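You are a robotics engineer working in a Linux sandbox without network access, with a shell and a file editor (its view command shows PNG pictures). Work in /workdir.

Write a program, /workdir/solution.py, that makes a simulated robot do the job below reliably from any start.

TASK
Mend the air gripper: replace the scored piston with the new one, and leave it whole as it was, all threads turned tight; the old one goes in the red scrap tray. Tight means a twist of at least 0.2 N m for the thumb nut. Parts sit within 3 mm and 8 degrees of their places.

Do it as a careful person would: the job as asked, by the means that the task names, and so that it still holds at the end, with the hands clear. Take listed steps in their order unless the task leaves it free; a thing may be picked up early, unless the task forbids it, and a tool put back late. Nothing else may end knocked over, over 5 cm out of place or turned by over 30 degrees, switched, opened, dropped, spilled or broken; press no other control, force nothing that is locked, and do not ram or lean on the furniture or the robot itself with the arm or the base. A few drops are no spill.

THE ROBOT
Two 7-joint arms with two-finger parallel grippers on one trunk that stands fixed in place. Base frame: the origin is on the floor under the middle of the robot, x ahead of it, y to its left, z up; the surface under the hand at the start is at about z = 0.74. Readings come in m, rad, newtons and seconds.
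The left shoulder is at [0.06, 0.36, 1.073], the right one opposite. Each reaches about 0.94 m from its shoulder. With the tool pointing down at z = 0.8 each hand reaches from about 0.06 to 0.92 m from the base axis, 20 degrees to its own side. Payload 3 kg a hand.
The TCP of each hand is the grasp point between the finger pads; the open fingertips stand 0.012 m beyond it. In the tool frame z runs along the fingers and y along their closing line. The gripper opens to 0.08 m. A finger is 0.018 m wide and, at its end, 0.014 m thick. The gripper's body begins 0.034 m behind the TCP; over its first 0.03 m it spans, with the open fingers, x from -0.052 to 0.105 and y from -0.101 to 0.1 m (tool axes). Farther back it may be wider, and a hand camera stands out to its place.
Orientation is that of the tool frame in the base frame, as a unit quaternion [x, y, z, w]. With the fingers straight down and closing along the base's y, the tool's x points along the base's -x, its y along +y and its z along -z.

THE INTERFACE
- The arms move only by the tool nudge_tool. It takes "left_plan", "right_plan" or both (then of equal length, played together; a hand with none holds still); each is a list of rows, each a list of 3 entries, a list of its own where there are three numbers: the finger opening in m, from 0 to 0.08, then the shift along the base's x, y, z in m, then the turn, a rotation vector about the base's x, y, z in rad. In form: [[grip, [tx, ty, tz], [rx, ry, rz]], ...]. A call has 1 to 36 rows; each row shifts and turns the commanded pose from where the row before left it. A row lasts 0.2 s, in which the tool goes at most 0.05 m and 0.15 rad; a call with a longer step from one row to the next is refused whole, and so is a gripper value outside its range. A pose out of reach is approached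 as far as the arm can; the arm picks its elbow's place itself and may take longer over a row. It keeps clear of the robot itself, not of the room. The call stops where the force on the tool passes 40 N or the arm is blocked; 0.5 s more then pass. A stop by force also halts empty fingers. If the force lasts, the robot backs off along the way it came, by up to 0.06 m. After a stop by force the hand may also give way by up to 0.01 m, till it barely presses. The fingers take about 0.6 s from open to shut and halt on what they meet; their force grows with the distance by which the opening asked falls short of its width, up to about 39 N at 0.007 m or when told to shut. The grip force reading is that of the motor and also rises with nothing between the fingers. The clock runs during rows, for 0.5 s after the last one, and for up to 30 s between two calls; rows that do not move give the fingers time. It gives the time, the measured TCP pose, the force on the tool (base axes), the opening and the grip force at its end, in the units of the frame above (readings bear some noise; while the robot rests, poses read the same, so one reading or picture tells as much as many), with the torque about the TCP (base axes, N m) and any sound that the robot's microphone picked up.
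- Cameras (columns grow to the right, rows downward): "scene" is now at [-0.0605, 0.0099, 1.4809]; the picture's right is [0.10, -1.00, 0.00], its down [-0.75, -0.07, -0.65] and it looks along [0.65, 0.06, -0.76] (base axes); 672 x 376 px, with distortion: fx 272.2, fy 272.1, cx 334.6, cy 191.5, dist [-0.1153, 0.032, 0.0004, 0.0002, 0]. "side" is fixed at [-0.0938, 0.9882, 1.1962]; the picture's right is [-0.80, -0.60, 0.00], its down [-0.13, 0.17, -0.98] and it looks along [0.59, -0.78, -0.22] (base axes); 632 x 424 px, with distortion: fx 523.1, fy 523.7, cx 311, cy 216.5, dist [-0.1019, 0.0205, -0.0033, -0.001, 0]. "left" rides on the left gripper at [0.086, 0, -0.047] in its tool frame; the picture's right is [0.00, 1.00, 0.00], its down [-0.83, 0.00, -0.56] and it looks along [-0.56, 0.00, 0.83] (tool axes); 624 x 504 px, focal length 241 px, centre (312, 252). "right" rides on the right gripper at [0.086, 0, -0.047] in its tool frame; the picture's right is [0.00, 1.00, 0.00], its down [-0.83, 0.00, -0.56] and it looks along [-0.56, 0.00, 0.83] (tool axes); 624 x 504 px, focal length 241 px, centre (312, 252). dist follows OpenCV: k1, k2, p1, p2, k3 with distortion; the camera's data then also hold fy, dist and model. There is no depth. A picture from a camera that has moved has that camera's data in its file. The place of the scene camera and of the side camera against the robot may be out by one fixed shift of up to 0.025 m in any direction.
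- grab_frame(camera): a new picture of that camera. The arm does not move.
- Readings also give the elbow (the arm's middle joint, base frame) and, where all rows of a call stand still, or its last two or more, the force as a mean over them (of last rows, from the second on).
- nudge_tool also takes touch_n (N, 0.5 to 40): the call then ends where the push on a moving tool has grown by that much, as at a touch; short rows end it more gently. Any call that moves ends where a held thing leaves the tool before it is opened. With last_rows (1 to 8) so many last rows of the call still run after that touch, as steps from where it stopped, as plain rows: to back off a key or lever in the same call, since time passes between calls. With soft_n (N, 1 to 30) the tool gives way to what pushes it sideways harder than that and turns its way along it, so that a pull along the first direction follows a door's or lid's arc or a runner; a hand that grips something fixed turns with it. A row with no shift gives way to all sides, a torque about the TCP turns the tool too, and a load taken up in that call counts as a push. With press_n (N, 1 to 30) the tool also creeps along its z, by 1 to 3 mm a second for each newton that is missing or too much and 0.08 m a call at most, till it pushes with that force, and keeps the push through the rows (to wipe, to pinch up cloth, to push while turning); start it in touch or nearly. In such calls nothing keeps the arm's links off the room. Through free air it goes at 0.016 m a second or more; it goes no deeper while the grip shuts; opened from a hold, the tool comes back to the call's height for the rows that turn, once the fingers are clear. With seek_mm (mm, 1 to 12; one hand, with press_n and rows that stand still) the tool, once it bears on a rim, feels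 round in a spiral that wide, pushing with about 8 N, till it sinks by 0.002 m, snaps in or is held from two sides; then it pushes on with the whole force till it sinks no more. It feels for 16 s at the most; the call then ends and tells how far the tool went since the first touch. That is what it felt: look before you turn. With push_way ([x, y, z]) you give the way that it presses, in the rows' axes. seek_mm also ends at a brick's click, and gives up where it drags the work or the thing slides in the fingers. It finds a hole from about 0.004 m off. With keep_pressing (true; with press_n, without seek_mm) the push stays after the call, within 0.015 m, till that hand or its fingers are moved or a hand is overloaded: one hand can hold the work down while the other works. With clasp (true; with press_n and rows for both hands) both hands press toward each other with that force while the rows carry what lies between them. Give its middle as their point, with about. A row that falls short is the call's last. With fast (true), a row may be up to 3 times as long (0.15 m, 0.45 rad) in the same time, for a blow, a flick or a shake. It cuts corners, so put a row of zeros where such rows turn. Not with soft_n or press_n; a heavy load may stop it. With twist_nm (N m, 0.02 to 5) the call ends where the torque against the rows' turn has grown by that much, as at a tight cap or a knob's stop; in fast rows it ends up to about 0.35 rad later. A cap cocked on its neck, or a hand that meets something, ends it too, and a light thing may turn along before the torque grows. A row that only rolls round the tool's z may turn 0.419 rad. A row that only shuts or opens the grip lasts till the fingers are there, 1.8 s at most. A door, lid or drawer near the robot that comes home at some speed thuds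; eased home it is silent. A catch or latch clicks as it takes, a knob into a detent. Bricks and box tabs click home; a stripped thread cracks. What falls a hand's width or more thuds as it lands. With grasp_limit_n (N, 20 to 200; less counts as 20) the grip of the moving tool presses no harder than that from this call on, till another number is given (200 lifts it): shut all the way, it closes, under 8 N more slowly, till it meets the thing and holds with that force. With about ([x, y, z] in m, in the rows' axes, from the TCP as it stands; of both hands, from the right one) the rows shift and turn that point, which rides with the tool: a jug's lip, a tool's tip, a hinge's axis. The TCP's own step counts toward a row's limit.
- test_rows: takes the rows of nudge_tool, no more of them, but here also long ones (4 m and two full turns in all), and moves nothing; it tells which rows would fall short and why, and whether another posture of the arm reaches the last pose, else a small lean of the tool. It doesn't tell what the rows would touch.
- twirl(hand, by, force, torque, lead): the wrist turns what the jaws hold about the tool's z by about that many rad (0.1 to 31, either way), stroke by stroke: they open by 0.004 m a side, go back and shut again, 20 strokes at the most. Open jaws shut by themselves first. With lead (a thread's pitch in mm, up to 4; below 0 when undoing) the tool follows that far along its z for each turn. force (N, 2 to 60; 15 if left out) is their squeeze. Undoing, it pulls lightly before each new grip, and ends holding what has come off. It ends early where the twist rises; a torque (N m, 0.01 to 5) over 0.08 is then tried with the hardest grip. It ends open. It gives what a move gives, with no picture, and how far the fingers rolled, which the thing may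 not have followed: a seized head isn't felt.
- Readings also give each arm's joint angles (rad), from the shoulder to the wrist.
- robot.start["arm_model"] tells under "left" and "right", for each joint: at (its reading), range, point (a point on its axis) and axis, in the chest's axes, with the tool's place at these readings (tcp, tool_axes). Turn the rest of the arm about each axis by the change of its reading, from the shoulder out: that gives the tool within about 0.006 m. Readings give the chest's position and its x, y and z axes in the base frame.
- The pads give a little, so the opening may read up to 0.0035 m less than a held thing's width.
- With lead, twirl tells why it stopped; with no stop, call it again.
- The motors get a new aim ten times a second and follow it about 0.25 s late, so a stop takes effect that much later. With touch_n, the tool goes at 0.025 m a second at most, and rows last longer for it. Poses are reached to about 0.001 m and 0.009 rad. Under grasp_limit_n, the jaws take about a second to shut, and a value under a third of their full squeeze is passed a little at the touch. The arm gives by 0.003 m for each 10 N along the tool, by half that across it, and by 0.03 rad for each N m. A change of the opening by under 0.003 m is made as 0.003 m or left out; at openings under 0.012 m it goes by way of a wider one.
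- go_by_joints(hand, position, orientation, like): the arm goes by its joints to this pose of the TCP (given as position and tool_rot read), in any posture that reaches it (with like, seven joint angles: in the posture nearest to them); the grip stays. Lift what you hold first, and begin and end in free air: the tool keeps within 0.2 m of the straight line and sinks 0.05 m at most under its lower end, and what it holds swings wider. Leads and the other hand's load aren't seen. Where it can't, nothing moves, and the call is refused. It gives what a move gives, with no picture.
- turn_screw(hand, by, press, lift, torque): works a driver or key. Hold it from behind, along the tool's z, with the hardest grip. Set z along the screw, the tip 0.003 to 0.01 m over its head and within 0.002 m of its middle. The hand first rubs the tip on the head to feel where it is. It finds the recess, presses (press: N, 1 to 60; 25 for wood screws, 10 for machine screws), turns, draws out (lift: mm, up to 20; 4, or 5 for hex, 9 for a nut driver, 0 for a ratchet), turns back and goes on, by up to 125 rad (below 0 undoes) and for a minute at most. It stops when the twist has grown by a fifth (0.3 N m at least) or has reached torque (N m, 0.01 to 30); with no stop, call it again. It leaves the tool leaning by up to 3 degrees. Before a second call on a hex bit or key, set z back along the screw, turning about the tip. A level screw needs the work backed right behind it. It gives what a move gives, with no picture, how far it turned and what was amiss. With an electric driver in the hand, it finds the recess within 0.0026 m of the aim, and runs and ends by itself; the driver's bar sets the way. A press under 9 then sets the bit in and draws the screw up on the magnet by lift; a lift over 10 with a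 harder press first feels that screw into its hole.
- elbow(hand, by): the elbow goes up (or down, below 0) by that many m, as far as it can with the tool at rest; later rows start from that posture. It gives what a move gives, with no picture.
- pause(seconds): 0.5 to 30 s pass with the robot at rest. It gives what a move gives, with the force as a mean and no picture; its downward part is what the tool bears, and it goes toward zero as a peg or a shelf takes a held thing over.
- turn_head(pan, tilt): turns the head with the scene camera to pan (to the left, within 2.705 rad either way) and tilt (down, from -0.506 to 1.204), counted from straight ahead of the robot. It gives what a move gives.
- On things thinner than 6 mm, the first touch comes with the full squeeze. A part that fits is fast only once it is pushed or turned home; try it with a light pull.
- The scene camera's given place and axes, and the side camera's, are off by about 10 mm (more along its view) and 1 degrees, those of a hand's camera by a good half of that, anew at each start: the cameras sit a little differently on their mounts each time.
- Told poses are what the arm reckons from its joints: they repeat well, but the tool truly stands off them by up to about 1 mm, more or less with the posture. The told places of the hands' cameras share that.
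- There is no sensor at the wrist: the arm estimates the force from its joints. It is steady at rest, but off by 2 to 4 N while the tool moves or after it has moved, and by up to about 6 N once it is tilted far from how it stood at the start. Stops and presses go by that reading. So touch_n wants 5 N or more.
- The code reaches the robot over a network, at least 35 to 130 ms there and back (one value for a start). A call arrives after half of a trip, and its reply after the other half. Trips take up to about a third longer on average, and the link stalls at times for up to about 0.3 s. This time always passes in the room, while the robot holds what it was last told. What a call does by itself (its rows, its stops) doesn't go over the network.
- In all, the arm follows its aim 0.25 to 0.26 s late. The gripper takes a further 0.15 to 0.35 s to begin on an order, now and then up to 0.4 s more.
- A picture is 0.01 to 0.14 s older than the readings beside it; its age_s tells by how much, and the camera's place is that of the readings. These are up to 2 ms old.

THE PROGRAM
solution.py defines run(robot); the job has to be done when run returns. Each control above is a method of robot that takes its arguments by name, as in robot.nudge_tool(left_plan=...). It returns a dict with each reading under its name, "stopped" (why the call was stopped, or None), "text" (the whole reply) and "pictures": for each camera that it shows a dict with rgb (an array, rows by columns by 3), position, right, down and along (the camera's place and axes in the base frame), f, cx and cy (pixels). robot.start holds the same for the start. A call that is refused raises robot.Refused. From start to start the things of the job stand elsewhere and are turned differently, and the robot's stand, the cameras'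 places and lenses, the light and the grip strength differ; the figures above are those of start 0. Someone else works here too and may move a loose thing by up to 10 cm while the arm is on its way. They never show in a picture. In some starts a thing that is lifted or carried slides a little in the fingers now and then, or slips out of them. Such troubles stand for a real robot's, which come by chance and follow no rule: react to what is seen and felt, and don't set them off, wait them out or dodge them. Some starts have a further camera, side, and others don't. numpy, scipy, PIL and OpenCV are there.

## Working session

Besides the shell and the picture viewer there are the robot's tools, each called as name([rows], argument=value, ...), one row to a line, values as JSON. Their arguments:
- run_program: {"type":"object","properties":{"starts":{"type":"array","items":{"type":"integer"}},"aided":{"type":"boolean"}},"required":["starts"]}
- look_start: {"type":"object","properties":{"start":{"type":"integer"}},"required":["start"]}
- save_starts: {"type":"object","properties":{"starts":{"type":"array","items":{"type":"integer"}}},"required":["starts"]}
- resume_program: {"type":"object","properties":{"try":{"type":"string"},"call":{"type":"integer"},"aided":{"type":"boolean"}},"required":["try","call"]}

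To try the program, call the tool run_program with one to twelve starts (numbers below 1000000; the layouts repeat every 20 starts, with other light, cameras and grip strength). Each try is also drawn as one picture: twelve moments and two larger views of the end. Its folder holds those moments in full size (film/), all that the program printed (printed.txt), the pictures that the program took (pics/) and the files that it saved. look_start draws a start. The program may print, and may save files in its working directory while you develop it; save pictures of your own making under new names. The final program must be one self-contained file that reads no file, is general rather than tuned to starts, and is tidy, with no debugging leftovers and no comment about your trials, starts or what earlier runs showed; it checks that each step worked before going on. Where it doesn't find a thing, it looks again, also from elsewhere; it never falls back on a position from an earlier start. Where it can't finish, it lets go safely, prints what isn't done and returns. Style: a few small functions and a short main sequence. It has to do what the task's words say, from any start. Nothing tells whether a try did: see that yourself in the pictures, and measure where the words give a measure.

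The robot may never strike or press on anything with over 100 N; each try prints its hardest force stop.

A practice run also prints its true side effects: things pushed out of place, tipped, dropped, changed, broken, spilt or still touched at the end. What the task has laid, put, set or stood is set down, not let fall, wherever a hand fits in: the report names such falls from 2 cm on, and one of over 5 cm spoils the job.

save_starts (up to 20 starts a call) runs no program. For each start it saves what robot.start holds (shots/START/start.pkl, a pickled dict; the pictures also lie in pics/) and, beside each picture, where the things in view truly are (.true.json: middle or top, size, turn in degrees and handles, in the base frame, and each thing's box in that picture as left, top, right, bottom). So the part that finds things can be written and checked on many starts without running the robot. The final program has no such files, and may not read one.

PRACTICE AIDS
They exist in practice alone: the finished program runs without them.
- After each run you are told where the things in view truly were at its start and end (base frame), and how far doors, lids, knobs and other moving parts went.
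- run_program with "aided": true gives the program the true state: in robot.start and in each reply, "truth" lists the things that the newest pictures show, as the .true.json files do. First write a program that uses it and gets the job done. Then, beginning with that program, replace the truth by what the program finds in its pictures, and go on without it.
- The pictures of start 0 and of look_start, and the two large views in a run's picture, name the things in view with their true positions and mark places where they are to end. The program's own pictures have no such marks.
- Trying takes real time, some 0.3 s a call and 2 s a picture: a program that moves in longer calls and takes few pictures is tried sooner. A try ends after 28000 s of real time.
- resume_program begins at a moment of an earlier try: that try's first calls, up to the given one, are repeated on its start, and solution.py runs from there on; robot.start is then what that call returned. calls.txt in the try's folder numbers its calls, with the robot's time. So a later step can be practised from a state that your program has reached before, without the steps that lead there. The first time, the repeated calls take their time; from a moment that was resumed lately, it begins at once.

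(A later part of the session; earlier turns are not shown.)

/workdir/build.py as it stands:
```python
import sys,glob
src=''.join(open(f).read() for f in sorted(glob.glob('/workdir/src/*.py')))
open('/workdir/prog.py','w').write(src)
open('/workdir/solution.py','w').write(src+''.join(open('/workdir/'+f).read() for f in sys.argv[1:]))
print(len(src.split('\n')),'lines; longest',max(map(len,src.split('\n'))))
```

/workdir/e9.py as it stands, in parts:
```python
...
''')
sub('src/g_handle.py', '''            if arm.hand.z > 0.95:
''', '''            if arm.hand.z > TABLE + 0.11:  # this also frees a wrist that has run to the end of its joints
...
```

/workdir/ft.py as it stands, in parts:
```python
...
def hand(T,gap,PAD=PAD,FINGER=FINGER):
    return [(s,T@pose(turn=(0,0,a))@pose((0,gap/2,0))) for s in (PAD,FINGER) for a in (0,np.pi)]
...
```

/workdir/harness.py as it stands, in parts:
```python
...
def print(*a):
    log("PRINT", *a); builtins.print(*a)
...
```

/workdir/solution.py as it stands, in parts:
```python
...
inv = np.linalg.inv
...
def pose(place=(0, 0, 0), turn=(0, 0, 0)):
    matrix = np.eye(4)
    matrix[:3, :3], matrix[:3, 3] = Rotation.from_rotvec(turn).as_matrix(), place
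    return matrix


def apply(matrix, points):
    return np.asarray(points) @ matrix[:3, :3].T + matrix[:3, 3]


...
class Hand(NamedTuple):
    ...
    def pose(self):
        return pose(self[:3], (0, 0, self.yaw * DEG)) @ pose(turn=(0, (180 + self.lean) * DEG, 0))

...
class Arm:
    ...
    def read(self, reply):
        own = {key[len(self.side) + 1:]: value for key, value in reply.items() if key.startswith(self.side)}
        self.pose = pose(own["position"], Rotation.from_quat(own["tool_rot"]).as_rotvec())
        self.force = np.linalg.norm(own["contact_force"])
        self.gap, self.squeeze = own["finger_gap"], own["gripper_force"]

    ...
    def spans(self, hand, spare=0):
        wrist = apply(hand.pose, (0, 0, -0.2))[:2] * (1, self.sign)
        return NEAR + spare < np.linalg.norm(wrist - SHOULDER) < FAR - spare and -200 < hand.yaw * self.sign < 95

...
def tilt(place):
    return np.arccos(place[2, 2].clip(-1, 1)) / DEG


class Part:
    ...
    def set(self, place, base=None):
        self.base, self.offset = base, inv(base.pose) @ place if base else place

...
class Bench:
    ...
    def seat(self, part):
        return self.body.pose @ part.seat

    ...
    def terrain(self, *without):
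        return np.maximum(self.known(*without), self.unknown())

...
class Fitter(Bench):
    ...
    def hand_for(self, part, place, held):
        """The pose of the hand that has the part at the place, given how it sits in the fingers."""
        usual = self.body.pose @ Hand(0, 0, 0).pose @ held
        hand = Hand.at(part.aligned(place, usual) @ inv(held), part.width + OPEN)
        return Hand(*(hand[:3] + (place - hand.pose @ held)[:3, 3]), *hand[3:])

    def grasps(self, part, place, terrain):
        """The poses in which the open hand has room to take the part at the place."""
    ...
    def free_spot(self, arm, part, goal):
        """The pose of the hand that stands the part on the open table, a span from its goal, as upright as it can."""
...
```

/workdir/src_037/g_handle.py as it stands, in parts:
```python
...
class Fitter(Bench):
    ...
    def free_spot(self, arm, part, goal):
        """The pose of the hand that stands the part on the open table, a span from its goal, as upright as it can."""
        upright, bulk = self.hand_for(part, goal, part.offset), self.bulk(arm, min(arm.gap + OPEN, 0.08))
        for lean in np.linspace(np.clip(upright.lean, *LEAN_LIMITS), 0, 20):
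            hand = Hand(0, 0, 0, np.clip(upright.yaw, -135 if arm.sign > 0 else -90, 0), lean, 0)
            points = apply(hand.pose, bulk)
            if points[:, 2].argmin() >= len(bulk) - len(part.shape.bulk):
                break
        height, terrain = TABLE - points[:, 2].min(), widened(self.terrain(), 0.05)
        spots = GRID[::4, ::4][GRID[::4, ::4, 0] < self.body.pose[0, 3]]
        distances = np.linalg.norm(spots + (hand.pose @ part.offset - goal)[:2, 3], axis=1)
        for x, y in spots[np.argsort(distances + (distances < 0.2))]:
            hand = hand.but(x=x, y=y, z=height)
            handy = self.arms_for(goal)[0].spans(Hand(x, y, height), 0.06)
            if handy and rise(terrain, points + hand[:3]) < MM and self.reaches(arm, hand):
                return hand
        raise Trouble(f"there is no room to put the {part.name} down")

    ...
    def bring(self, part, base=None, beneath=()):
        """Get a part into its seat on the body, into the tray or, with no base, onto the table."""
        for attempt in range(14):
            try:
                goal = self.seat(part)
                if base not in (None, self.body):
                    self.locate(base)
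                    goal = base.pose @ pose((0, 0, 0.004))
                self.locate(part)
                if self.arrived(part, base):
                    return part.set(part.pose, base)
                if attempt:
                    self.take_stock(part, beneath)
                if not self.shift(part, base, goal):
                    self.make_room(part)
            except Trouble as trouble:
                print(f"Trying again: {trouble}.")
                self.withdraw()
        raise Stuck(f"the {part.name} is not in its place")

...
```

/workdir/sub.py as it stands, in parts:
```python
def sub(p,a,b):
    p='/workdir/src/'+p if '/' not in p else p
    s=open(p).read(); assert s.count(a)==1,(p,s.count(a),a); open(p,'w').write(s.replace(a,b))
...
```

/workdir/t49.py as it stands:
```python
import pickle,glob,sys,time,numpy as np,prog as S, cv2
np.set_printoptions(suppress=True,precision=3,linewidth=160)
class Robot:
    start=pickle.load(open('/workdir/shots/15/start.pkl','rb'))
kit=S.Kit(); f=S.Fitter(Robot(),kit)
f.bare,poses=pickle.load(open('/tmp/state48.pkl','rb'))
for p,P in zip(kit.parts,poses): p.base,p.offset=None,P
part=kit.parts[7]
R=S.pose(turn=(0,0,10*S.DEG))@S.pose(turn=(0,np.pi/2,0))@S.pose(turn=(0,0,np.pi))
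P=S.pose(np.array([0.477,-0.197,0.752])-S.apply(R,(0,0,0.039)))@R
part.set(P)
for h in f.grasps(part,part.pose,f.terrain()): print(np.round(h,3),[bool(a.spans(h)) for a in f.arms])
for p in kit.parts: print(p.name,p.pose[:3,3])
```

View /workdir/v/terr.png

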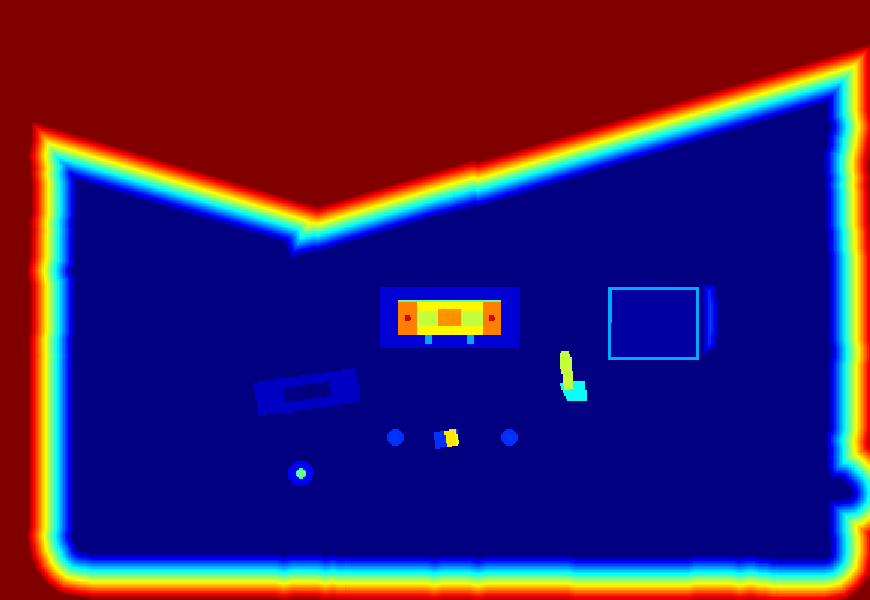

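```bash
cd /workdir; cat > ed45.py <<'EOF'
from sub import *
sub('g_handle.py','''        """The pose of the hand that stands the part on the open table, a span from its goal, as upright as it can."""
''','''        """The hand's pose that stands the part as upright as it can on the table, a span from goal and failures."""
''')
sub('g_handle.py','''        for x, y in spots[np.argsort(distances + (distances < 0.2))]:
''','''        failures = sum(np.linalg.norm(spots - old[:2], axis=1) < 0.1 for old in self.failed)
        for x, y in spots[np.argsort(distances + (distances < 0.2) + failures)]:
''')
sub('g_handle.py','for attempt in range(14):','for attempt in range(25):')
EOF
python3 ed45.py; diff -r src src_037; cat drops.py; python3 build.py harness.py; timeout 400 python3 mock2.py; tail -1 /tmp/mk/log.txt; grep -c 'CRASH\|not mended\|Traceback\|HOOK' /tmp/mk/log.txt
```

```text
diff -r src/g_handle.py src_037/g_handle.py
178c178
<         """The hand's pose that stands the part as upright as it can on the table, a span from goal and failures."""
---
>         """The pose of the hand that stands the part on the open table, a span from its goal, as upright as it can."""
188,189c188
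<         failures = sum(np.linalg.norm(spots - old[:2], axis=1) < 0.1 for old in self.failed)
<         for x, y in spots[np.argsort(distances + (distances < 0.2) + failures)]:
---
>         for x, y in spots[np.argsort(distances + (distances < 0.2))]:
270c269
<         for attempt in range(25):
---
>         for attempt in range(14):
DROP = 0.22
1049 lines; longest 119
END 288.0 calls 599 wall 10 cpu 11
0
```

```bash
cd /workdir; cat > t50.py <<'EOF'
exec(open('t49.py').read().split('for h in f.grasps')[0])
f.reaches=lambda arm,h: arm.spans(h)
arm=f.arms[0]; arm.gap=0.02
goal=f.seat(part)
for k in range(4):
    G=[h for h in f.grasps(part,part.pose,f.terrain()) if any(a.spans(h) for a in f.arms)]
    def cost(hand):
        end = f.hand_for(part, goal, S.inv(hand.pose) @ part.pose)
        return abs(end.lean) + 3 * abs(end.lean - np.clip(end.lean, *S.LEAN_LIMITS))+hand.z/S.MM
    h=min(G,key=cost); f.failed.append(h); print('grasp',np.round(h,3))
    arm.pose=h.pose; part.set(part.pose,arm)
    t=time.time(); s=f.free_spot(arm,part,goal); arm.pose=s.pose; print('  spot',np.round(s,3),'tilt',S.tilt(part.pose),time.time()-t)
    if S.tilt(part.pose)<10: break
    R=S.pose(turn=(0,0,s.yaw*S.DEG))@S.pose(turn=(0,np.pi/2,0))@S.pose(turn=(0,0,np.pi))
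    part.set(S.pose(np.array([s.x+0.02,s.y-0.005,0.752])-S.apply(R,(0,0,0.039)))@R)
EOF
timeout 300 python3 t50.py; rm -rf src_038; cp -r src src_038; python3 build.py harness.py drops.py; tail -2 solution.py
```

```text
grasp [   0.489   -0.189    0.758 -170.     -25.       0.044]
  spot [   0.38    -0.18     0.795 -135.      50.       0.   ] tilt 15.000000000000018 0.19401955604553223
grasp [   0.395   -0.198    0.755 -135.      50.       0.044]
  spot [  0.56    0.24    0.792   0.    -40.      0.   ] tilt 8.537736462515939e-07 0.20569372177124023
1049 lines; longest 119
    log('END', DEV['time'], 'calls', DEV['calls'], 'wall', round(time.time() - DEV['t0']), 'cpu', round(time.process_time()))
DROP = 0.22
```

run_program(starts=[148,175,180,181,182,183,184,185,186,189,192,196], aided=true)

```text
start 148: the program ran to its end; ended at 1896 s after 1740 calls; force stops 0; side effects: none; picture: runs/038_start148/film.png
truly, at the start (base frame, m): new piston middle [0.31, 0.248, 0.77], turned 90.0 degrees; guide plate middle [0.57, 0.0, 0.813], turned -90.0 degrees; brass wedge middle [0.57, 0.0, 0.82], turned -90.0 degrees; gripper jaw middle [0.57, -0.031, 0.847], turned -90.0 degrees; gripper jaw middle [0.57, 0.03, 0.847], turned 90.0 degrees; cover plate middle [0.57, 0.0, 0.834], turned -90.0 degrees; thumb nut middle [0.57, 0.07, 0.848], turned -90.0 degrees; thumb nut middle [0.57, -0.07, 0.848], turned -90.0 degrees; scrap top [0.56, -0.34, 0.744], turned -90.0 degrees; red scrap tray middle [0.56, -0.34, 0.757], turned -90.0 degrees; leaflet middle [0.809, 0.095, 0.873], turned -74.0 degrees
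truly, at the end (base frame, m): new piston middle [0.311, 0.251, 0.77], turned 92.0 degrees; guide plate middle [0.351, -0.26, 0.757], turned -90.0 degrees; brass wedge middle [0.549, 0.157, 0.749], turned -171.0 degrees; gripper jaw middle [0.32, -0.027, 0.779], turned -89.0 degrees; gripper jaw middle [0.461, -0.158, 0.779], turned 90.0 degrees; cover plate middle [0.41, 0.115, 0.744], turned -135.0 degrees; thumb nut middle [0.561, 0.27, 0.75], turned -93.0 degrees; thumb nut middle [0.371, -0.1, 0.75], turned -91.0 degrees; scored piston middle [0.56, -0.341, 0.774], turned -91.0 degrees; scrap top [0.56, -0.34, 0.744], turned -90.0 degrees
Trying again: the left hand was stopped on its way, or has lost its load.
Trying again: the left hand was stopped on its way, or has lost its load.
Trying again: the left hand was stopped on its way, or has lost its load.
Trying again: the left hand was stopped on its way, or has lost its load.
Trying again: the right hand was stopped on its way, or has lost its load.
Trying again: there is no room to put the new piston down.
Trying again: there is no room to put the new piston down.
Trying again: there is no room to put the new piston down.
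Trying again: there is no room to put the new piston down.
Trying again: there is no room to put the new piston down.
Trying again: there is no room to put the new piston down.
Trying again: there is no room to put the new piston down.
Trying again: there is no room to put the new piston down.
Trying again: there is no room to put the new piston down.
Trying again: there is no room to put the new piston down.
Trying again: there is no room to put the new piston down.
Trying again: there is no room to put the new piston down.
Trying again: there is no room to put the new piston down.
Trying again: there is no room to put the new piston down.
Trying again: there is no room to put the new piston down.
Trying again: there is no room to put the new piston down.
Trying again: there is no room to put the new piston down.
Trying again: there is no room to put the new piston down.
Trying again: there is no room to put the new piston down.
Trying again: there is no room to put the new piston down.
Trying again: there is no room to put the new piston down.
Trying again: there is no room to put the new piston down.
Trying again: there is no room to put the new piston down.
Trying again: there is no room to put the new piston down.
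The air gripper is not mended: the new piston is not in its place.

start 175: the program ran to its end; ended at 2124 s after 1219 calls; force stops 0; side effects: none; picture: runs/038_start175/film.png
truly, at the start (base frame, m): new piston middle [0.422, 0.058, 0.77], turned 113.0 degrees; guide plate middle [0.57, 0.05, 0.813], turned -90.0 degrees; brass wedge middle [0.57, 0.05, 0.82], turned -90.0 degrees; gripper jaw middle [0.57, 0.019, 0.847], turned -90.0 degrees; gripper jaw middle [0.57, 0.08, 0.847], turned 90.0 degrees; cover plate middle [0.57, 0.05, 0.834], turned -90.0 degrees; thumb nut middle [0.57, 0.12, 0.848], turned -90.0 degrees; thumb nut middle [0.57, -0.02, 0.848], turned -90.0 degrees; scrap top [0.56, -0.29, 0.744], turned -90.0 degrees; leaflet middle [0.781, 0.136, 0.873], turned -106.0 degrees; red scrap tray middle [0.56, -0.29, 0.757], turned -90.0 degrees
truly, at the end (base frame, m): new piston middle [0.57, 0.05, 0.794], turned 112.0 degrees; guide plate middle [0.57, 0.05, 0.813], turned -90.0 degrees; brass wedge middle [0.57, 0.05, 0.82], turned -90.0 degrees; gripper jaw middle [0.57, 0.019, 0.847], turned -90.0 degrees; gripper jaw middle [0.571, 0.08, 0.847], turned 90.0 degrees; cover plate middle [0.57, 0.05, 0.834], turned -90.0 degrees; thumb nut middle [0.57, 0.12, 0.848], turned -116.0 degrees; thumb nut middle [0.57, -0.02, 0.848], turned -114.0 degrees; scored piston middle [0.56, -0.289, 0.774], turned -90.0 degrees; scrap top [0.56, -0.29, 0.744], turned -90.0 degrees
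Trying again: the left hand was stopped on its way, or has lost its load.
Trying again: the left hand was stopped on its way, or has lost its load.
Trying again: the left hand was stopped on its way, or has lost its load.
Trying again: the left hand was stopped on its way, or has lost its load.
Trying again: the left hand was stopped on its way, or has lost its load.
Trying again: the left hand was stopped on its way, or has lost its load.
Trying again: the left hand was stopped on its way, or has lost its load.
Trying again: the left hand was stopped on its way, or has lost its load.
Trying again: the left hand was stopped on its way, or has lost its load.
Trying again: the left hand was stopped on its way, or has lost its load.

start 180: the program ran to its end; ended at 2211 s after 978 calls; force stops 1, the hardest at 40 N; side effects: none; picture: runs/038_start180/film.png
truly, at the start (base frame, m): new piston middle [0.652, 0.164, 0.77], turned 118.0 degrees; guide plate middle [0.57, 0.15, 0.813], turned -90.0 degrees; brass wedge middle [0.57, 0.15, 0.82], turned -90.0 degrees; gripper jaw middle [0.57, 0.119, 0.847], turned -90.0 degrees; gripper jaw middle [0.57, 0.181, 0.847], turned 90.0 degrees; cover plate middle [0.57, 0.15, 0.834], turned -90.0 degrees; thumb nut middle [0.57, 0.22, 0.848], turned -90.0 degrees; thumb nut middle [0.57, 0.08, 0.848], turned -90.0 degrees; scrap top [0.56, -0.19, 0.744], turned -90.0 degrees; red scrap tray middle [0.56, -0.19, 0.757], turned -90.0 degrees; leaflet middle [0.83, 0.179, 0.873], turned -78.0 degrees
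truly, at the end (base frame, m): new piston middle [0.57, 0.151, 0.794], turned 117.0 degrees; guide plate middle [0.57, 0.151, 0.813], turned -90.0 degrees; brass wedge middle [0.562, 0.181, 0.822], turned -90.0 degrees; gripper jaw middle [0.35, 0.023, 0.779], turned -90.0 degrees; gripper jaw middle [0.46, -0.014, 0.779], turned 90.0 degrees; cover plate middle [0.56, 0.404, 0.744], turned -90.0 degrees; thumb nut middle [0.45, 0.38, 0.75], turned -91.0 degrees; thumb nut middle [0.402, 0.098, 0.75], turned -81.0 degrees; scored piston middle [0.56, -0.171, 0.774], turned -93.0 degrees; scrap top [0.56, -0.19, 0.744], turned -90.0 degrees
Trying again: the left hand was stopped on its way, or has lost its load.
Trying again: the left hand was stopped on its way, or has lost its load.
Trying again: the left hand was stopped on its way, or has lost its load.
Trying again: the left hand was stopped on its way, or has lost its load.
Trying again: there is no room to grasp or push the wedge.
Trying again: there is no room to grasp or push the wedge.
Trying again: there is no room to grasp or push the wedge.
Trying again: there is no room to grasp or push the wedge.
Trying again: there is no room to grasp or push the wedge.
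Trying again: there is no room to grasp or push the wedge.
Trying again: there is no room to grasp or push the wedge.
Trying again: there is no room to grasp or push the wedge.
Trying again: there is no room to grasp or push the wedge.
Trying again: there is no room to grasp or push the wedge.
Trying again: there is no room to grasp or push the wedge.
Trying again: there is no room to grasp or push the wedge.
Trying again: there is no room to grasp or push the wedge.
Trying again: there is no room to grasp or push the wedge.
Trying again: there is no room to grasp or push the wedge.
Trying again: there is no room to grasp or push the wedge.
Trying again: there is no room to grasp or push the wedge.
Trying again: there is no room to grasp or push the wedge.
Trying again: there is no room to grasp or push the wedge.
Trying again: there is no room to grasp or push the wedge.
Trying again: there is no room to grasp or push the wedge.
Trying again: there is no room to grasp or push the wedge.
Trying again: there is no room to grasp or push the wedge.
Trying again: there is no room to grasp or push the wedge.
The air gripper is not mended: the wedge is not in its place.

start 181: the program ran to its end; ended at 2472 s after 1385 calls; force stops 0; side effects: none; picture: runs/038_start181/film.png
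truly, at the start (base frame, m): new piston middle [0.608, 0.26, 0.77], turned -168.0 degrees; guide plate middle [0.62, 0.1, 0.813], turned -90.0 degrees; brass wedge middle [0.62, 0.1, 0.82], turned -90.0 degrees; gripper jaw middle [0.62, 0.069, 0.847], turned -90.0 degrees; gripper jaw middle [0.62, 0.131, 0.847], turned 90.0 degrees; cover plate middle [0.62, 0.1, 0.834], turned -90.0 degrees; thumb nut middle [0.62, 0.17, 0.848], turned -90.0 degrees; thumb nut middle [0.62, 0.03, 0.848], turned -90.0 degrees; scrap top [0.61, -0.24, 0.744], turned -90.0 degrees; red scrap tray middle [0.61, -0.24, 0.757], turned -90.0 degrees; leaflet middle [0.836, 0.09, 0.873], turned -80.0 degrees
truly, at the end (base frame, m): new piston middle [0.62, 0.1, 0.794], turned -168.0 degrees; guide plate middle [0.62, 0.101, 0.813], turned -91.0 degrees; brass wedge middle [0.62, 0.1, 0.82], turned -90.0 degrees; gripper jaw middle [0.62, 0.07, 0.847], turned -91.0 degrees; gripper jaw middle [0.62, 0.13, 0.847], turned 90.0 degrees; cover plate middle [0.62, 0.1, 0.834], turned -90.0 degrees; thumb nut middle [0.62, 0.17, 0.848], turned -47.0 degrees; thumb nut middle [0.62, 0.03, 0.848], turned -106.0 degrees; scored piston middle [0.61, -0.238, 0.774], turned -96.0 degrees; scrap top [0.61, -0.24, 0.744], turned -90.0 degrees
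Trying again: the left hand was stopped on its way, or has lost its load.
Trying again: the left hand was stopped on its way, or has lost its load.
Trying again: the left hand was stopped on its way, or has lost its load.
Trying again: the left hand was stopped on its way, or has lost its load.
Trying again: the left hand was stopped on its way, or has lost its load.
Trying again: the left hand was stopped on its way, or has lost its load.
Trying again: the left hand was stopped on its way, or has lost its load.
Trying again: the left hand was stopped on its way, or has lost its load.
Trying again: the left hand was stopped on its way, or has lost its load.
Trying again: the left hand was stopped on its way, or has lost its load.
Trying again: the left hand was stopped on its way, or has lost its load.
Trying again: the left hand was stopped on its way, or has lost its load.
Trying again: the left hand was stopped on its way, or has lost its load.

start 182: the program ran to its end; ended at 2510 s after 1285 calls; force stops 1, the hardest at 40 N; side effects: none; picture: runs/038_start182/film.png
truly, at the start (base frame, m): new piston middle [0.527, 0.127, 0.77], turned -173.0 degrees; guide plate middle [0.67, 0.15, 0.813], turned -90.0 degrees; brass wedge middle [0.67, 0.15, 0.82], turned -90.0 degrees; gripper jaw middle [0.67, 0.119, 0.847], turned -90.0 degrees; gripper jaw middle [0.67, 0.18, 0.847], turned 90.0 degrees; cover plate middle [0.67, 0.15, 0.834], turned -90.0 degrees; thumb nut middle [0.67, 0.22, 0.848], turned -90.0 degrees; thumb nut middle [0.67, 0.08, 0.848], turned -90.0 degrees; scrap top [0.66, -0.19, 0.744], turned -90.0 degrees; red scrap tray middle [0.66, -0.19, 0.757], turned -90.0 degrees
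truly, at the end (base frame, m): new piston middle [0.67, 0.15, 0.794], turned -170.0 degrees; guide plate middle [0.67, 0.15, 0.813], turned -90.0 degrees; brass wedge middle [0.67, 0.15, 0.82], turned -89.0 degrees; gripper jaw middle [0.67, 0.119, 0.847], turned -90.0 degrees; gripper jaw middle [0.67, 0.181, 0.847], turned 90.0 degrees; cover plate middle [0.67, 0.15, 0.834], turned -90.0 degrees; thumb nut middle [0.67, 0.22, 0.848], turned -114.0 degrees; thumb nut middle [0.67, 0.08, 0.848], turned -114.0 degrees; scored piston middle [0.659, -0.191, 0.774], turned -123.0 degrees; scrap top [0.66, -0.19, 0.744], turned -90.0 degrees
Trying again: the left hand was stopped on its way, or has lost its load.
Trying again: the left hand was stopped on its way, or has lost its load.
Trying again: the left hand was stopped on its way, or has lost its load.
Trying again: the left hand was stopped on its way, or has lost its load.
Trying again: the left hand was stopped on its way, or has lost its load.

start 183: the program ran to its end; ended at 1688 s after 949 calls; force stops 2, the hardest at 40 N; side effects: none; picture: runs/038_start183/film.png
truly, at the start (base frame, m): new piston middle [0.436, 0.134, 0.77], turned 161.0 degrees; guide plate middle [0.57, 0.15, 0.813], turned -90.0 degrees; brass wedge middle [0.57, 0.15, 0.82], turned -90.0 degrees; gripper jaw middle [0.57, 0.119, 0.847], turned -90.0 degrees; gripper jaw middle [0.57, 0.181, 0.847], turned 90.0 degrees; cover plate middle [0.57, 0.15, 0.834], turned -90.0 degrees; thumb nut middle [0.57, 0.22, 0.848], turned -90.0 degrees; thumb nut middle [0.57, 0.08, 0.848], turned -90.0 degrees; scrap top [0.56, -0.19, 0.744], turned -90.0 degrees; red scrap tray middle [0.56, -0.19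, 0.757], turned -90.0 degrees; leaflet middle [0.805, 0.254, 0.873], turned -108.0 degrees
truly, at the end (base frame, m): new piston middle [0.571, 0.15, 0.794], turned 160.0 degrees; guide plate middle [0.571, 0.15, 0.813], turned -90.0 degrees; brass wedge middle [0.571, 0.15, 0.82], turned -90.0 degrees; gripper jaw middle [0.571, 0.119, 0.847], turned -90.0 degrees; gripper jaw middle [0.571, 0.181, 0.847], turned 90.0 degrees; cover plate middle [0.571, 0.15, 0.834], turned -90.0 degrees; thumb nut middle [0.57, 0.22, 0.848], turned -64.0 degrees; thumb nut middle [0.57, 0.08, 0.848], turned -142.0 degrees; scored piston middle [0.559, -0.19, 0.774], turned -90.0 degrees; scrap top [0.56, -0.19, 0.744], turned -90.0 degrees
Trying again: the left hand was stopped on its way, or has lost its load.
Trying again: the left hand was stopped on its way, or has lost its load.
Trying again: the left hand was stopped on its way, or has lost its load.
Trying again: the left hand was stopped on its way, or has lost its load.
Trying again: the left hand was stopped on its way, or has lost its load.
Trying again: the fingers have not closed on the thumb nut.
Trying again: the left hand was stopped on its way, or has lost its load.

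start 184: the program ran to its end; ended at 1925 s after 1066 calls; force stops 3, the hardest at 40 N; side effects: none; picture: runs/038_start184/film.png
truly, at the start (base frame, m): new piston middle [0.571, 0.425, 0.77], turned 139.0 degrees; guide plate middle [0.67, 0.15, 0.813], turned -90.0 degrees; brass wedge middle [0.67, 0.15, 0.82], turned -90.0 degrees; gripper jaw middle [0.67, 0.119, 0.847], turned -90.0 degrees; gripper jaw middle [0.67, 0.181, 0.847], turned 90.0 degrees; cover plate middle [0.67, 0.15, 0.834], turned -90.0 degrees; thumb nut middle [0.67, 0.22, 0.848], turned -90.0 degrees; thumb nut middle [0.67, 0.08, 0.848], turned -90.0 degrees; scrap top [0.66, -0.19, 0.744], turned -90.0 degrees; red scrap tray middle [0.66, -0.19, 0.757], turned -90.0 degrees
truly, at the end (base frame, m): new piston middle [0.67, 0.15, 0.794], turned 119.0 degrees; guide plate middle [0.67, 0.15, 0.813], turned -90.0 degrees; brass wedge middle [0.67, 0.15, 0.82], turned -90.0 degrees; gripper jaw middle [0.67, 0.12, 0.847], turned -90.0 degrees; gripper jaw middle [0.67, 0.18, 0.847], turned 90.0 degrees; cover plate middle [0.669, 0.15, 0.834], turned -90.0 degrees; thumb nut middle [0.67, 0.22, 0.848], turned -137.0 degrees; thumb nut middle [0.67, 0.08, 0.848], turned -129.0 degrees; scored piston middle [0.66, -0.19, 0.774], turned -178.0 degrees; scrap top [0.66, -0.19, 0.744], turned -90.0 degrees
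Trying again: the left hand was stopped on its way, or has lost its load.
Trying again: the left hand was stopped on its way, or has lost its load.
Trying again: the left hand was stopped on its way, or has lost its load.
Trying again: the left hand was stopped on its way, or has lost its load.
Trying again: the left hand was stopped on its way, or has lost its load.
Trying again: the left hand was stopped on its way, or has lost its load.
Trying again: the left hand was stopped on its way, or has lost its load.
Trying again: the left hand was stopped on its way, or has lost its load.
Trying again: the left hand was stopped on its way, or has lost its load.

start 185: the program ran to its end; ended at 1669 s after 917 calls; force stops 1, the hardest at 40 N; side effects: none; picture: runs/038_start185/film.png
truly, at the start (base frame, m): new piston middle [0.617, 0.152, 0.77], turned -157.0 degrees; guide plate middle [0.62, 0.0, 0.813], turned -90.0 degrees; brass wedge middle [0.62, 0.0, 0.82], turned -90.0 degrees; gripper jaw middle [0.62, -0.031, 0.847], turned -90.0 degrees; gripper jaw middle [0.62, 0.03, 0.847], turned 90.0 degrees; cover plate middle [0.62, 0.0, 0.834], turned -90.0 degrees; thumb nut middle [0.62, 0.07, 0.848], turned -90.0 degrees; thumb nut middle [0.62, -0.07, 0.848], turned -90.0 degrees; scrap top [0.61, -0.34, 0.744], turned -90.0 degrees; red scrap tray middle [0.61, -0.34, 0.757], turned -90.0 degrees
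truly, at the end (base frame, m): new piston middle [0.621, 0.0, 0.794], turned -155.0 degrees; guide plate middle [0.62, -0.001, 0.813], turned -90.0 degrees; brass wedge middle [0.621, 0.0, 0.82], turned -90.0 degrees; gripper jaw middle [0.62, -0.03, 0.847], turned -90.0 degrees; gripper jaw middle [0.62, 0.029, 0.847], turned 90.0 degrees; cover plate middle [0.62, -0.001, 0.834], turned -90.0 degrees; thumb nut middle [0.62, 0.07, 0.848], turned -115.0 degrees; thumb nut middle [0.62, -0.07, 0.848], turned -119.0 degrees; scored piston middle [0.61, -0.341, 0.774], turned 74.0 degrees; scrap top [0.61, -0.34, 0.744], turned -90.0 degrees
Trying again: the left hand was stopped on its way, or has lost its load.
Trying again: the left hand was stopped on its way, or has lost its load.
Trying again: the left hand was stopped on its way, or has lost its load.
Trying again: the right hand was stopped on its way, or has lost its load.

start 186: the program ran to its end; ended at 2321 s after 1205 calls; force stops 0; side effects: none; picture: runs/038_start186/film.png
truly, at the start (base frame, m): new piston middle [0.439, 0.031, 0.77], turned -68.0 degrees; guide plate middle [0.62, -0.05, 0.813], turned -90.0 degrees; brass wedge middle [0.62, -0.05, 0.82], turned -90.0 degrees; gripper jaw middle [0.62, -0.081, 0.847], turned -90.0 degrees; gripper jaw middle [0.62, -0.02, 0.847], turned 90.0 degrees; cover plate middle [0.62, -0.05, 0.834], turned -90.0 degrees; thumb nut middle [0.62, 0.02, 0.848], turned -90.0 degrees; thumb nut middle [0.62, -0.12, 0.848], turned -90.0 degrees; scrap top [0.61, -0.39, 0.744], turned -90.0 degrees; red scrap tray middle [0.61, -0.39, 0.757], turned -90.0 degrees; leaflet middle [0.787, -0.041, 0.873], turned -87.0 degrees
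truly, at the end (base frame, m): new piston middle [0.62, -0.05, 0.794], turned -67.0 degrees; guide plate middle [0.62, -0.05, 0.813], turned -90.0 degrees; brass wedge middle [0.62, -0.05, 0.82], turned -89.0 degrees; gripper jaw middle [0.62, -0.081, 0.847], turned -90.0 degrees; gripper jaw middle [0.62, -0.019, 0.847], turned 90.0 degrees; cover plate middle [0.621, -0.05, 0.834], turned -90.0 degrees; thumb nut middle [0.62, 0.02, 0.848], turned -116.0 degrees; thumb nut middle [0.62, -0.12, 0.848], turned -131.0 degrees; scored piston middle [0.609, -0.39, 0.774], turned -90.0 degrees; scrap top [0.61, -0.39, 0.744], turned -90.0 degrees
Trying again: the left hand was stopped on its way, or has lost its load.
Trying again: the left hand was stopped on its way, or has lost its load.
Trying again: the left hand was stopped on its way, or has lost its load.
Trying again: the left hand was stopped on its way, or has lost its load.
Trying again: the left hand was stopped on its way, or has lost its load.
Trying again: the left hand was stopped on its way, or has lost its load.
Trying again: the left hand was stopped on its way, or has lost its load.
Trying again: the left hand has met something on its way down.

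start 189: the program ran to its end; ended at 2626 s after 1471 calls; force stops 0; side effects: none; picture: runs/038_start189/film.png
truly, at the start (base frame, m): new piston middle [0.408, 0.084, 0.77], turned -4.0 degrees; guide plate middle [0.57, 0.05, 0.813], turned -90.0 degrees; brass wedge middle [0.57, 0.05, 0.82], turned -90.0 degrees; gripper jaw middle [0.57, 0.019, 0.847], turned -90.0 degrees; gripper jaw middle [0.57, 0.08, 0.847], turned 90.0 degrees; cover plate middle [0.57, 0.05, 0.834], turned -90.0 degrees; thumb nut middle [0.57, 0.12, 0.848], turned -90.0 degrees; thumb nut middle [0.57, -0.02, 0.848], turned -90.0 degrees; scrap top [0.56, -0.29, 0.744], turned -90.0 degrees; leaflet middle [0.811, 0.14, 0.873], turned -78.0 degrees; red scrap tray middle [0.56, -0.29, 0.757], turned -90.0 degrees
truly, at the end (base frame, m): new piston middle [0.57, 0.05, 0.794], turned 13.0 degrees; guide plate middle [0.569, 0.049, 0.813], turned -90.0 degrees; brass wedge middle [0.569, 0.049, 0.82], turned -90.0 degrees; gripper jaw middle [0.57, 0.019, 0.847], turned -90.0 degrees; gripper jaw middle [0.57, 0.081, 0.847], turned 90.0 degrees; cover plate middle [0.57, 0.05, 0.834], turned -90.0 degrees; thumb nut middle [0.57, 0.12, 0.848], turned -117.0 degrees; thumb nut middle [0.57, -0.02, 0.848], turned -38.0 degrees; scored piston middle [0.561, -0.291, 0.774], turned -89.0 degrees; scrap top [0.56, -0.29, 0.744], turned -90.0 degrees
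Trying again: the left hand was stopped on its way, or has lost its load.
Trying again: the fingers have not closed on the wedge.
Trying again: the fingers have not closed on the wedge.
Trying again: the fingers have not closed on the wedge.
Trying again: the fingers have not closed on the wedge.
Trying again: the fingers have not closed on the wedge.
Trying again: the fingers have not closed on the wedge.
Trying again: the fingers have not closed on the wedge.
Trying again: the fingers have not closed on the wedge.
Trying again: the fingers have not closed on the wedge.
Trying again: the fingers have not closed on the wedge.
Trying again: the fingers have not closed on the wedge.
Trying again: the fingers have not closed on the wedge.
Trying again: the fingers have not closed on the wedge.
Trying again: the fingers have not closed on the wedge.

start 192: the program ran to its end; ended at 2768 s after 1647 calls; force stops 0; side effects: none; picture: runs/038_start192/film.png
truly, at the start (base frame, m): new piston middle [0.625, 0.257, 0.77], turned -164.0 degrees; guide plate middle [0.62, 0.1, 0.813], turned -90.0 degrees; brass wedge middle [0.62, 0.1, 0.82], turned -90.0 degrees; gripper jaw middle [0.62, 0.069, 0.847], turned -90.0 degrees; gripper jaw middle [0.62, 0.13, 0.847], turned 90.0 degrees; cover plate middle [0.62, 0.1, 0.834], turned -90.0 degrees; thumb nut middle [0.62, 0.17, 0.848], turned -90.0 degrees; thumb nut middle [0.62, 0.03, 0.848], turned -90.0 degrees; scrap top [0.61, -0.24, 0.744], turned -90.0 degrees; red scrap tray middle [0.61, -0.24, 0.757], turned -90.0 degrees
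truly, at the end (base frame, m): new piston middle [0.621, 0.1, 0.794], turned 158.0 degrees; guide plate middle [0.321, 0.162, 0.757], turned -91.0 degrees; brass wedge middle [0.481, -0.11, 0.749], turned -90.0 degrees; gripper jaw middle [0.421, 0.054, 0.779], turned -90.0 degrees; gripper jaw middle [0.61, 0.348, 0.779], turned 89.0 degrees; cover plate middle [0.491, 0.304, 0.744], turned -90.0 degrees; thumb nut middle [0.42, 0.17, 0.75], turned -90.0 degrees; thumb nut middle [0.459, -0.025, 0.75], turned 6.0 degrees; scored piston middle [0.61, -0.239, 0.774], turned -89.0 degrees; scrap top [0.61, -0.24, 0.744], turned -90.0 degrees
Trying again: the left hand was stopped on its way, or has lost its load.
Trying again: the left hand was stopped on its way, or has lost its load.
Trying again: the left hand was stopped on its way, or has lost its load.
Trying again: the left hand was stopped on its way, or has lost its load.
Trying again: the left hand was stopped on its way, or has lost its load.
Trying again: the left hand was stopped on its way, or has lost its load.
Trying again: the guide plate has been moved.
Trying again: the guide plate has been moved.
Trying again: the guide plate has been moved.
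Trying again: the guide plate has been moved.
Trying again: the guide plate has been moved.
Trying again: the guide plate has been moved.
Trying again: the guide plate has been moved.
Trying again: the guide plate has been moved.
Trying again: the guide plate has been moved.
Trying again: the guide plate has been moved.
Trying again: the guide plate has been moved.
Trying again: the guide plate has been moved.
Trying again: the guide plate has been moved.
Trying again: the guide plate has been moved.
Trying again: the guide plate has been moved.
Trying again: the guide plate has been moved.
Trying again: the guide plate has been moved.
Trying again: the guide plate has been moved.
The air gripper is not mended: the guide plate is not in its place.

start 196: the program ran to its end; ended at 1841 s after 1033 calls; force stops 0; side effects: none; picture: runs/038_start196/film.png
truly, at the start (base frame, m): new piston middle [0.563, 0.367, 0.77], turned 85.0 degrees; guide plate middle [0.62, 0.1, 0.813], turned -90.0 degrees; brass wedge middle [0.62, 0.1, 0.82], turned -90.0 degrees; gripper jaw middle [0.62, 0.069, 0.847], turned -90.0 degrees; gripper jaw middle [0.62, 0.131, 0.847], turned 90.0 degrees; cover plate middle [0.62, 0.1, 0.834], turned -90.0 degrees; thumb nut middle [0.62, 0.17, 0.848], turned -90.0 degrees; thumb nut middle [0.62, 0.03, 0.848], turned -90.0 degrees; scrap top [0.61, -0.24, 0.744], turned -90.0 degrees; red scrap tray middle [0.61, -0.24, 0.757], turned -90.0 degrees; leaflet middle [0.821, 0.169, 0.873], turned -89.0 degrees
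truly, at the end (base frame, m): new piston middle [0.62, 0.1, 0.794], turned 84.0 degrees; guide plate middle [0.62, 0.099, 0.813], turned -90.0 degrees; brass wedge middle [0.62, 0.099, 0.82], turned -90.0 degrees; gripper jaw middle [0.621, 0.07, 0.847], turned -90.0 degrees; gripper jaw middle [0.62, 0.131, 0.847], turned 90.0 degrees; cover plate middle [0.62, 0.1, 0.834], turned -90.0 degrees; thumb nut middle [0.62, 0.17, 0.848], turned -117.0 degrees; thumb nut middle [0.62, 0.03, 0.848], turned -114.0 degrees; scored piston middle [0.609, -0.241, 0.774], turned -90.0 degrees; scrap top [0.61, -0.24, 0.744], turned -90.0 degrees
Trying again: the left hand was stopped on its way, or has lost its load.
Trying again: the left hand was stopped on its way, or has lost its load.
Trying again: the left hand was stopped on its way, or has lost its load.
Trying again: the left hand was stopped on its way, or has lost its load.
Trying again: the left hand was stopped on its way, or has lost its load.
Trying again: the left hand was stopped on its way, or has lost its load.
Trying again: the fingers have not closed on the wedge.
Trying again: the left hand was stopped on its way, or has lost its load.
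```

```bash
cd /workdir; n=$(grep -n 'BRING new piston' runs/038_start148/log.txt | head -1 | cut -d: -f1); sed -n "$n,$((n+75))p" runs/038_start148/log.txt | grep -v 'unwind\|UNWOUND' | cut -c1-260
```

```text
BRING new piston -> air gripper t=825.5 c491 wall=1273
  examine new piston [310 248 770]
    . c493 t=830.2 r p=[309.6 247.8 860.0] e=[-0.2 0.2 -0.2] y0 l0 F=[-1 0 -0] gap=79.9 sq=0  
   pic 61 c495
   test_rows: right hand would fall short: row 2 (row 2: the arm would meet the other arm; short by 0.0 m and 0.419 rad; another posture of the arm reaches the last pose)
    . c498 t=833.6 r p=[310.0 247.8 860.2] e=[0.2 0.2 0.0] y-45 l0 F=[-1 1 -1] gap=79.9 sq=0  
   pic 62 c500
  fit 0.72 moved 0.5 new piston at [310 247 770] h-2 t0 ERR [0.1 -0.7 0.3] true y90.0 t0
  examined -> 0.72 new piston at [310 247 770] h-2 t0 ERR [0.1 -0.7 0.3] true y90.0 t0
 found new piston at [310 247 770] h-0 t0 ERR [0.2 -0.8 0.0] true y90.0 t0
   test_rows: right hand would fall short: row 2 (row 2: the arm would meet the other arm; short by 0.028 m and 0.297 rad; another posture of the arm reaches the last pose)
    . c503 t=837.2 r p=[310.4 247.8 857.9] e=[0.2 0.6 25.0] y-75 l0 F=[-0 -0 -1] gap=33.0 sq=0  STOP None
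PRINT Trying again: the right hand was stopped on its way, or has lost its load.
    . c504 t=838.4 l p=[349.4 599.5 1100.2] e=[-0.6 -0.5 0.2] y0 l0 F=[1 2 0] gap=79.9 sq=0  
    . c505 t=839.5 l p=[349.4 599.5 1100.2] e=[-0.6 -0.5 0.2] y0 l0 F=[1 2 0] gap=79.9 sq=0  
    . c508 t=844.1 r p=[310.1 247.2 1100.7] e=[-0.3 -0.6 0.7] y-67 l-0 F=[-1 -0 -1] gap=33.0 sq=0  
    . c509 t=850.1 r p=[349.9 -599.2 1100.0] e=[-0.1 0.8 0.0] y0 l0 F=[0 1 0] gap=33.0 sq=0  
  examine new piston [310 247 770]
    . c512 t=858.3 l p=[349.8 600.0 1100.0] e=[-0.2 0.0 0.0] y0 l0 F=[0 1 1] gap=79.9 sq=0  
    . c514 t=864.7 r p=[311.7 246.2 861.5] e=[1.5 -1.0 1.3] y0 l-0 F=[-1 -0 -1] gap=79.9 sq=0  
   pic 63 c516
   test_rows: right hand would fall short: row 2 (row 2: the arm would meet the other arm; short by 0.0 m and 0.14 rad; another posture of the arm reaches the last pose)
    . c519 t=868.9 r p=[310.1 246.8 859.8] e=[-0.1 -0.4 -0.4] y-45 l0 F=[1 1 1] gap=79.9 sq=0  
   pic 64 c521
  fit 0.73 moved 0.3 new piston at [310 247 770] h-2 t0 ERR [0.1 -0.6 0.1] true y90.0 t0
  examined -> 0.73 new piston at [310 247 770] h-2 t0 ERR [0.1 -0.6 0.1] true y90.0 t0
 found new piston at [310 247 770] h0 t0 ERR [0.1 -0.6 0.0] true y90.0 t0
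  STOCK new piston: []
   test_rows: right hand would fall short: row 2 (row 2: the arm would meet the other arm; short by 0.01 m and 0.105 rad; another posture of the arm reaches the last pose)
    . c524 t=872.6 r p=[310.4 246.2 832.8] e=[0.3 -1.2 -0.1] y-60 l0 F=[0 1 -1] gap=33.0 sq=0  
    . c525 t=875.4 r p=[310.4 247.0 784.9] e=[0.3 -0.4 -0.1] y-60 l0 F=[-1 1 1] gap=33.0 sq=0  
    . c526 t=876.6 r p=[310.3 247.0 785.0] e=[0.2 -0.4 0.0] y-60 l0 F=[-2 0 1] gap=13.2 sq=41  
   test_rows: right hand would fall short: row 2 (row 2: joint 7 at its end (1 is at the shoulder); short by 0.008 m and 0.017 rad; another posture of the arm reaches the last pose)
   test_rows: right hand would fall short: row 2 (row 2: joint 7 at its end (1 is at the shoulder); short by 0.006 m and 0.017 rad; another posture of the arm reaches the last pose)
   test_rows: right hand would fall short: row 2 (row 2: joint 7 at its end (1 is at the shoulder); short by 0.006 m and 0.017 rad; another posture of the arm reaches the last pose)
   test_rows: right hand would fall short: row 2 (row 2: joint 7 at its end (1 is at the shoulder); short by 0.015 m and 0.052 rad; another posture of the arm reaches the last pose)
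   test_rows: right hand would fall short: row 2 (row 2: joint 7 at its end (1 is at the shoulder); short by 0.006 m and 0.017 rad; another posture of the arm reaches the last pose)
   test_rows: right hand would fall short: row 2 (row 2: joint 7 at its end (1 is at the shoulder); short by 0.013 m and 0.052 rad; another posture of the arm reaches the last pose)
   test_rows: right hand would fall short: row 2 (row 2: joint 7 at its end (1 is at the shoulder); short by 0.005 m and 0.017 rad; another posture of the arm reaches the last pose)
   test_rows: right hand would fall short: row 2 (row 2: joint 7 at its end (1 is at the shoulder); short by 0.012 m and 0.052 rad; another posture of the arm reaches the last pose)
   test_rows: right hand would fall short: row 2 (row 2: joint 7 at its end (1 is at the shoulder); short by 0.021 m and 0.07 rad; another posture of the arm reaches the last pose)
   test_rows: right hand would fall short: row 2 (row 2: joint 7 at its end (1 is at the shoulder); short by 0.01 m and 0.035 rad; another posture of the arm reaches the last pose)
   test_rows: right hand would fall short: row 2 (row 2: joint 7 at its end (1 is at the shoulder); short by 0.02 m and 0.07 rad; another posture of the arm reaches the last pose)
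   test_rows: right hand would fall short: row 2 (row 2: joint 7 at its end (1 is at the shoulder); short by 0.031 m and 0.087 rad; another posture of the arm reaches the last pose)
   test_rows: right hand would fall short: row 2 (row 2: joint 7 at its end (1 is at the shoulder); short by 0.018 m and 0.07 rad; another posture of the arm reaches the last pose)
   test_rows: right hand would fall short: row 2 (row 2: joint 7 at its end (1 is at the shoulder); short by 0.028 m and 0.087 rad; another posture of the arm reaches the last pose)
   test_rows: right hand would fall short: row 2 (row 2: joint 7 at its end (1 is at the shoulder); short by 0.017 m and 0.07 rad; another posture of the arm reaches the last pose)
   test_rows: right hand would fall short: row 2 (row 2: joint 7 at its end (1 is at the shoulder); short by 0.026 m and 0.087 rad; another posture of the arm reaches the last pose)
   test_rows: right hand would fall short: row 2 (row 2: joint 7 at its end (1 is at the shoulder); short by 0.023 m and 0.087 rad; another posture of the arm reaches the last pose)
   test_rows: right hand would fall short: row 2 (row 2: joint 7 at its end (1 is at the shoulder); short by 0.036 m and 0.105 rad; another posture of the arm reaches the last pose)
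   test_rows: right hand would fall short: row 2 (row 2: joint 7 at its end (1 is at the shoulder); short by 0.022 m and 0.087 rad; another posture of the arm reaches the last pose)
   test_rows: right hand would fall short: row 2 (row 2: joint 7 at its end (1 is at the shoulder); short by 0.033 m and 0.105 rad; another posture of the arm reaches the last pose)
   test_rows: right hand would fall short: row 2 (row 2: joint 7 at its end (1 is at the shoulder); short by 0.031 m and 0.105 rad; another posture of the arm reaches the last pose)
   test_rows: right hand would fall short: row 2 (row 2: joint 7 at its end (1 is at the shoulder); short by 0.029 m and 0.105 rad; another posture of the arm reaches the last pose)
   test_rows: right hand would fall short: row 2 (row 2: joint 7 at its end (1 is at the shoulder); short by 0.038 m and 0.122 rad; another posture of the arm reaches the last pose)
   test_rows: right hand would fall short: row 2 (row 2: joint 7 at its end (1 is at the shoulder); short by 0.036 m and 0.122 rad; another posture of the arm reaches the last pose)
   test_rows: right hand would fall short: row 2 (row 2: joint 7 at its end (1 is at the shoulder); short by 0.034 m and 0.122 rad; another posture of the arm reaches the last pose)
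   test_rows: right hand would fall short: row 2 (row 2: joint 7 at its end (1 is at the shoulder); short by 0.04 m and 0.14 rad; another posture of the arm reaches the last pose)
PRINT Trying again: there is no room to put the new piston down.
    . c553 t=880.8 l p=[349.9 599.7 1100.4] e=[-0.1 -0.3 0.4] y0 l0 F=[0 2 2] gap=79.9 sq=0  
    . c554 t=881.9 l p=[349.9 599.6 1100.4] e=[-0.1 -0.4 0.4] y0 l0 F=[-0 2 2] gap=79.9 sq=0  
    . c557 t=884.7 r p=[310.4 247.2 785.0] e=[0.3 -0.2 150.0] y-60 l0 F=[-1 -0 0] gap=13.2 sq=41  STOP stopped in row 3 (right hand): the force on the tool changed by as muc
    . c558 t=886.1 r p=[310.4 247.2 784.9] e=[0.0 0.0 -0.1] y-60 l0 F=[-1 -1 0] gap=33.3 sq=0  
    . c559 t=888.8 r p=[310.0 246.9 1099.9] e=[-0.4 -0.3 -0.1] y-60 l0 F=[-1 1 -1] gap=33.3 sq=0  
    . c560 t=894.2 r p=[349.5 -599.9 1099.6] e=[-0.5 0.1 -0.4] y0 l0 F=[-1 2 -0] gap=33.3 sq=0  
  examine new piston [310 248 770]
    . c563 t=898.7 l p=[350.0 599.6 1100.4] e=[0.0 -0.4 0.4] y0 l0 F=[-0 2 1] gap=79.9 sq=0  
    . c565 t=904.3 r p=[310.7 248.8 861.1] e=[0.5 1.1 0.9] y0 l0 F=[-2 -1 -1] gap=79.9 sq=0  
```

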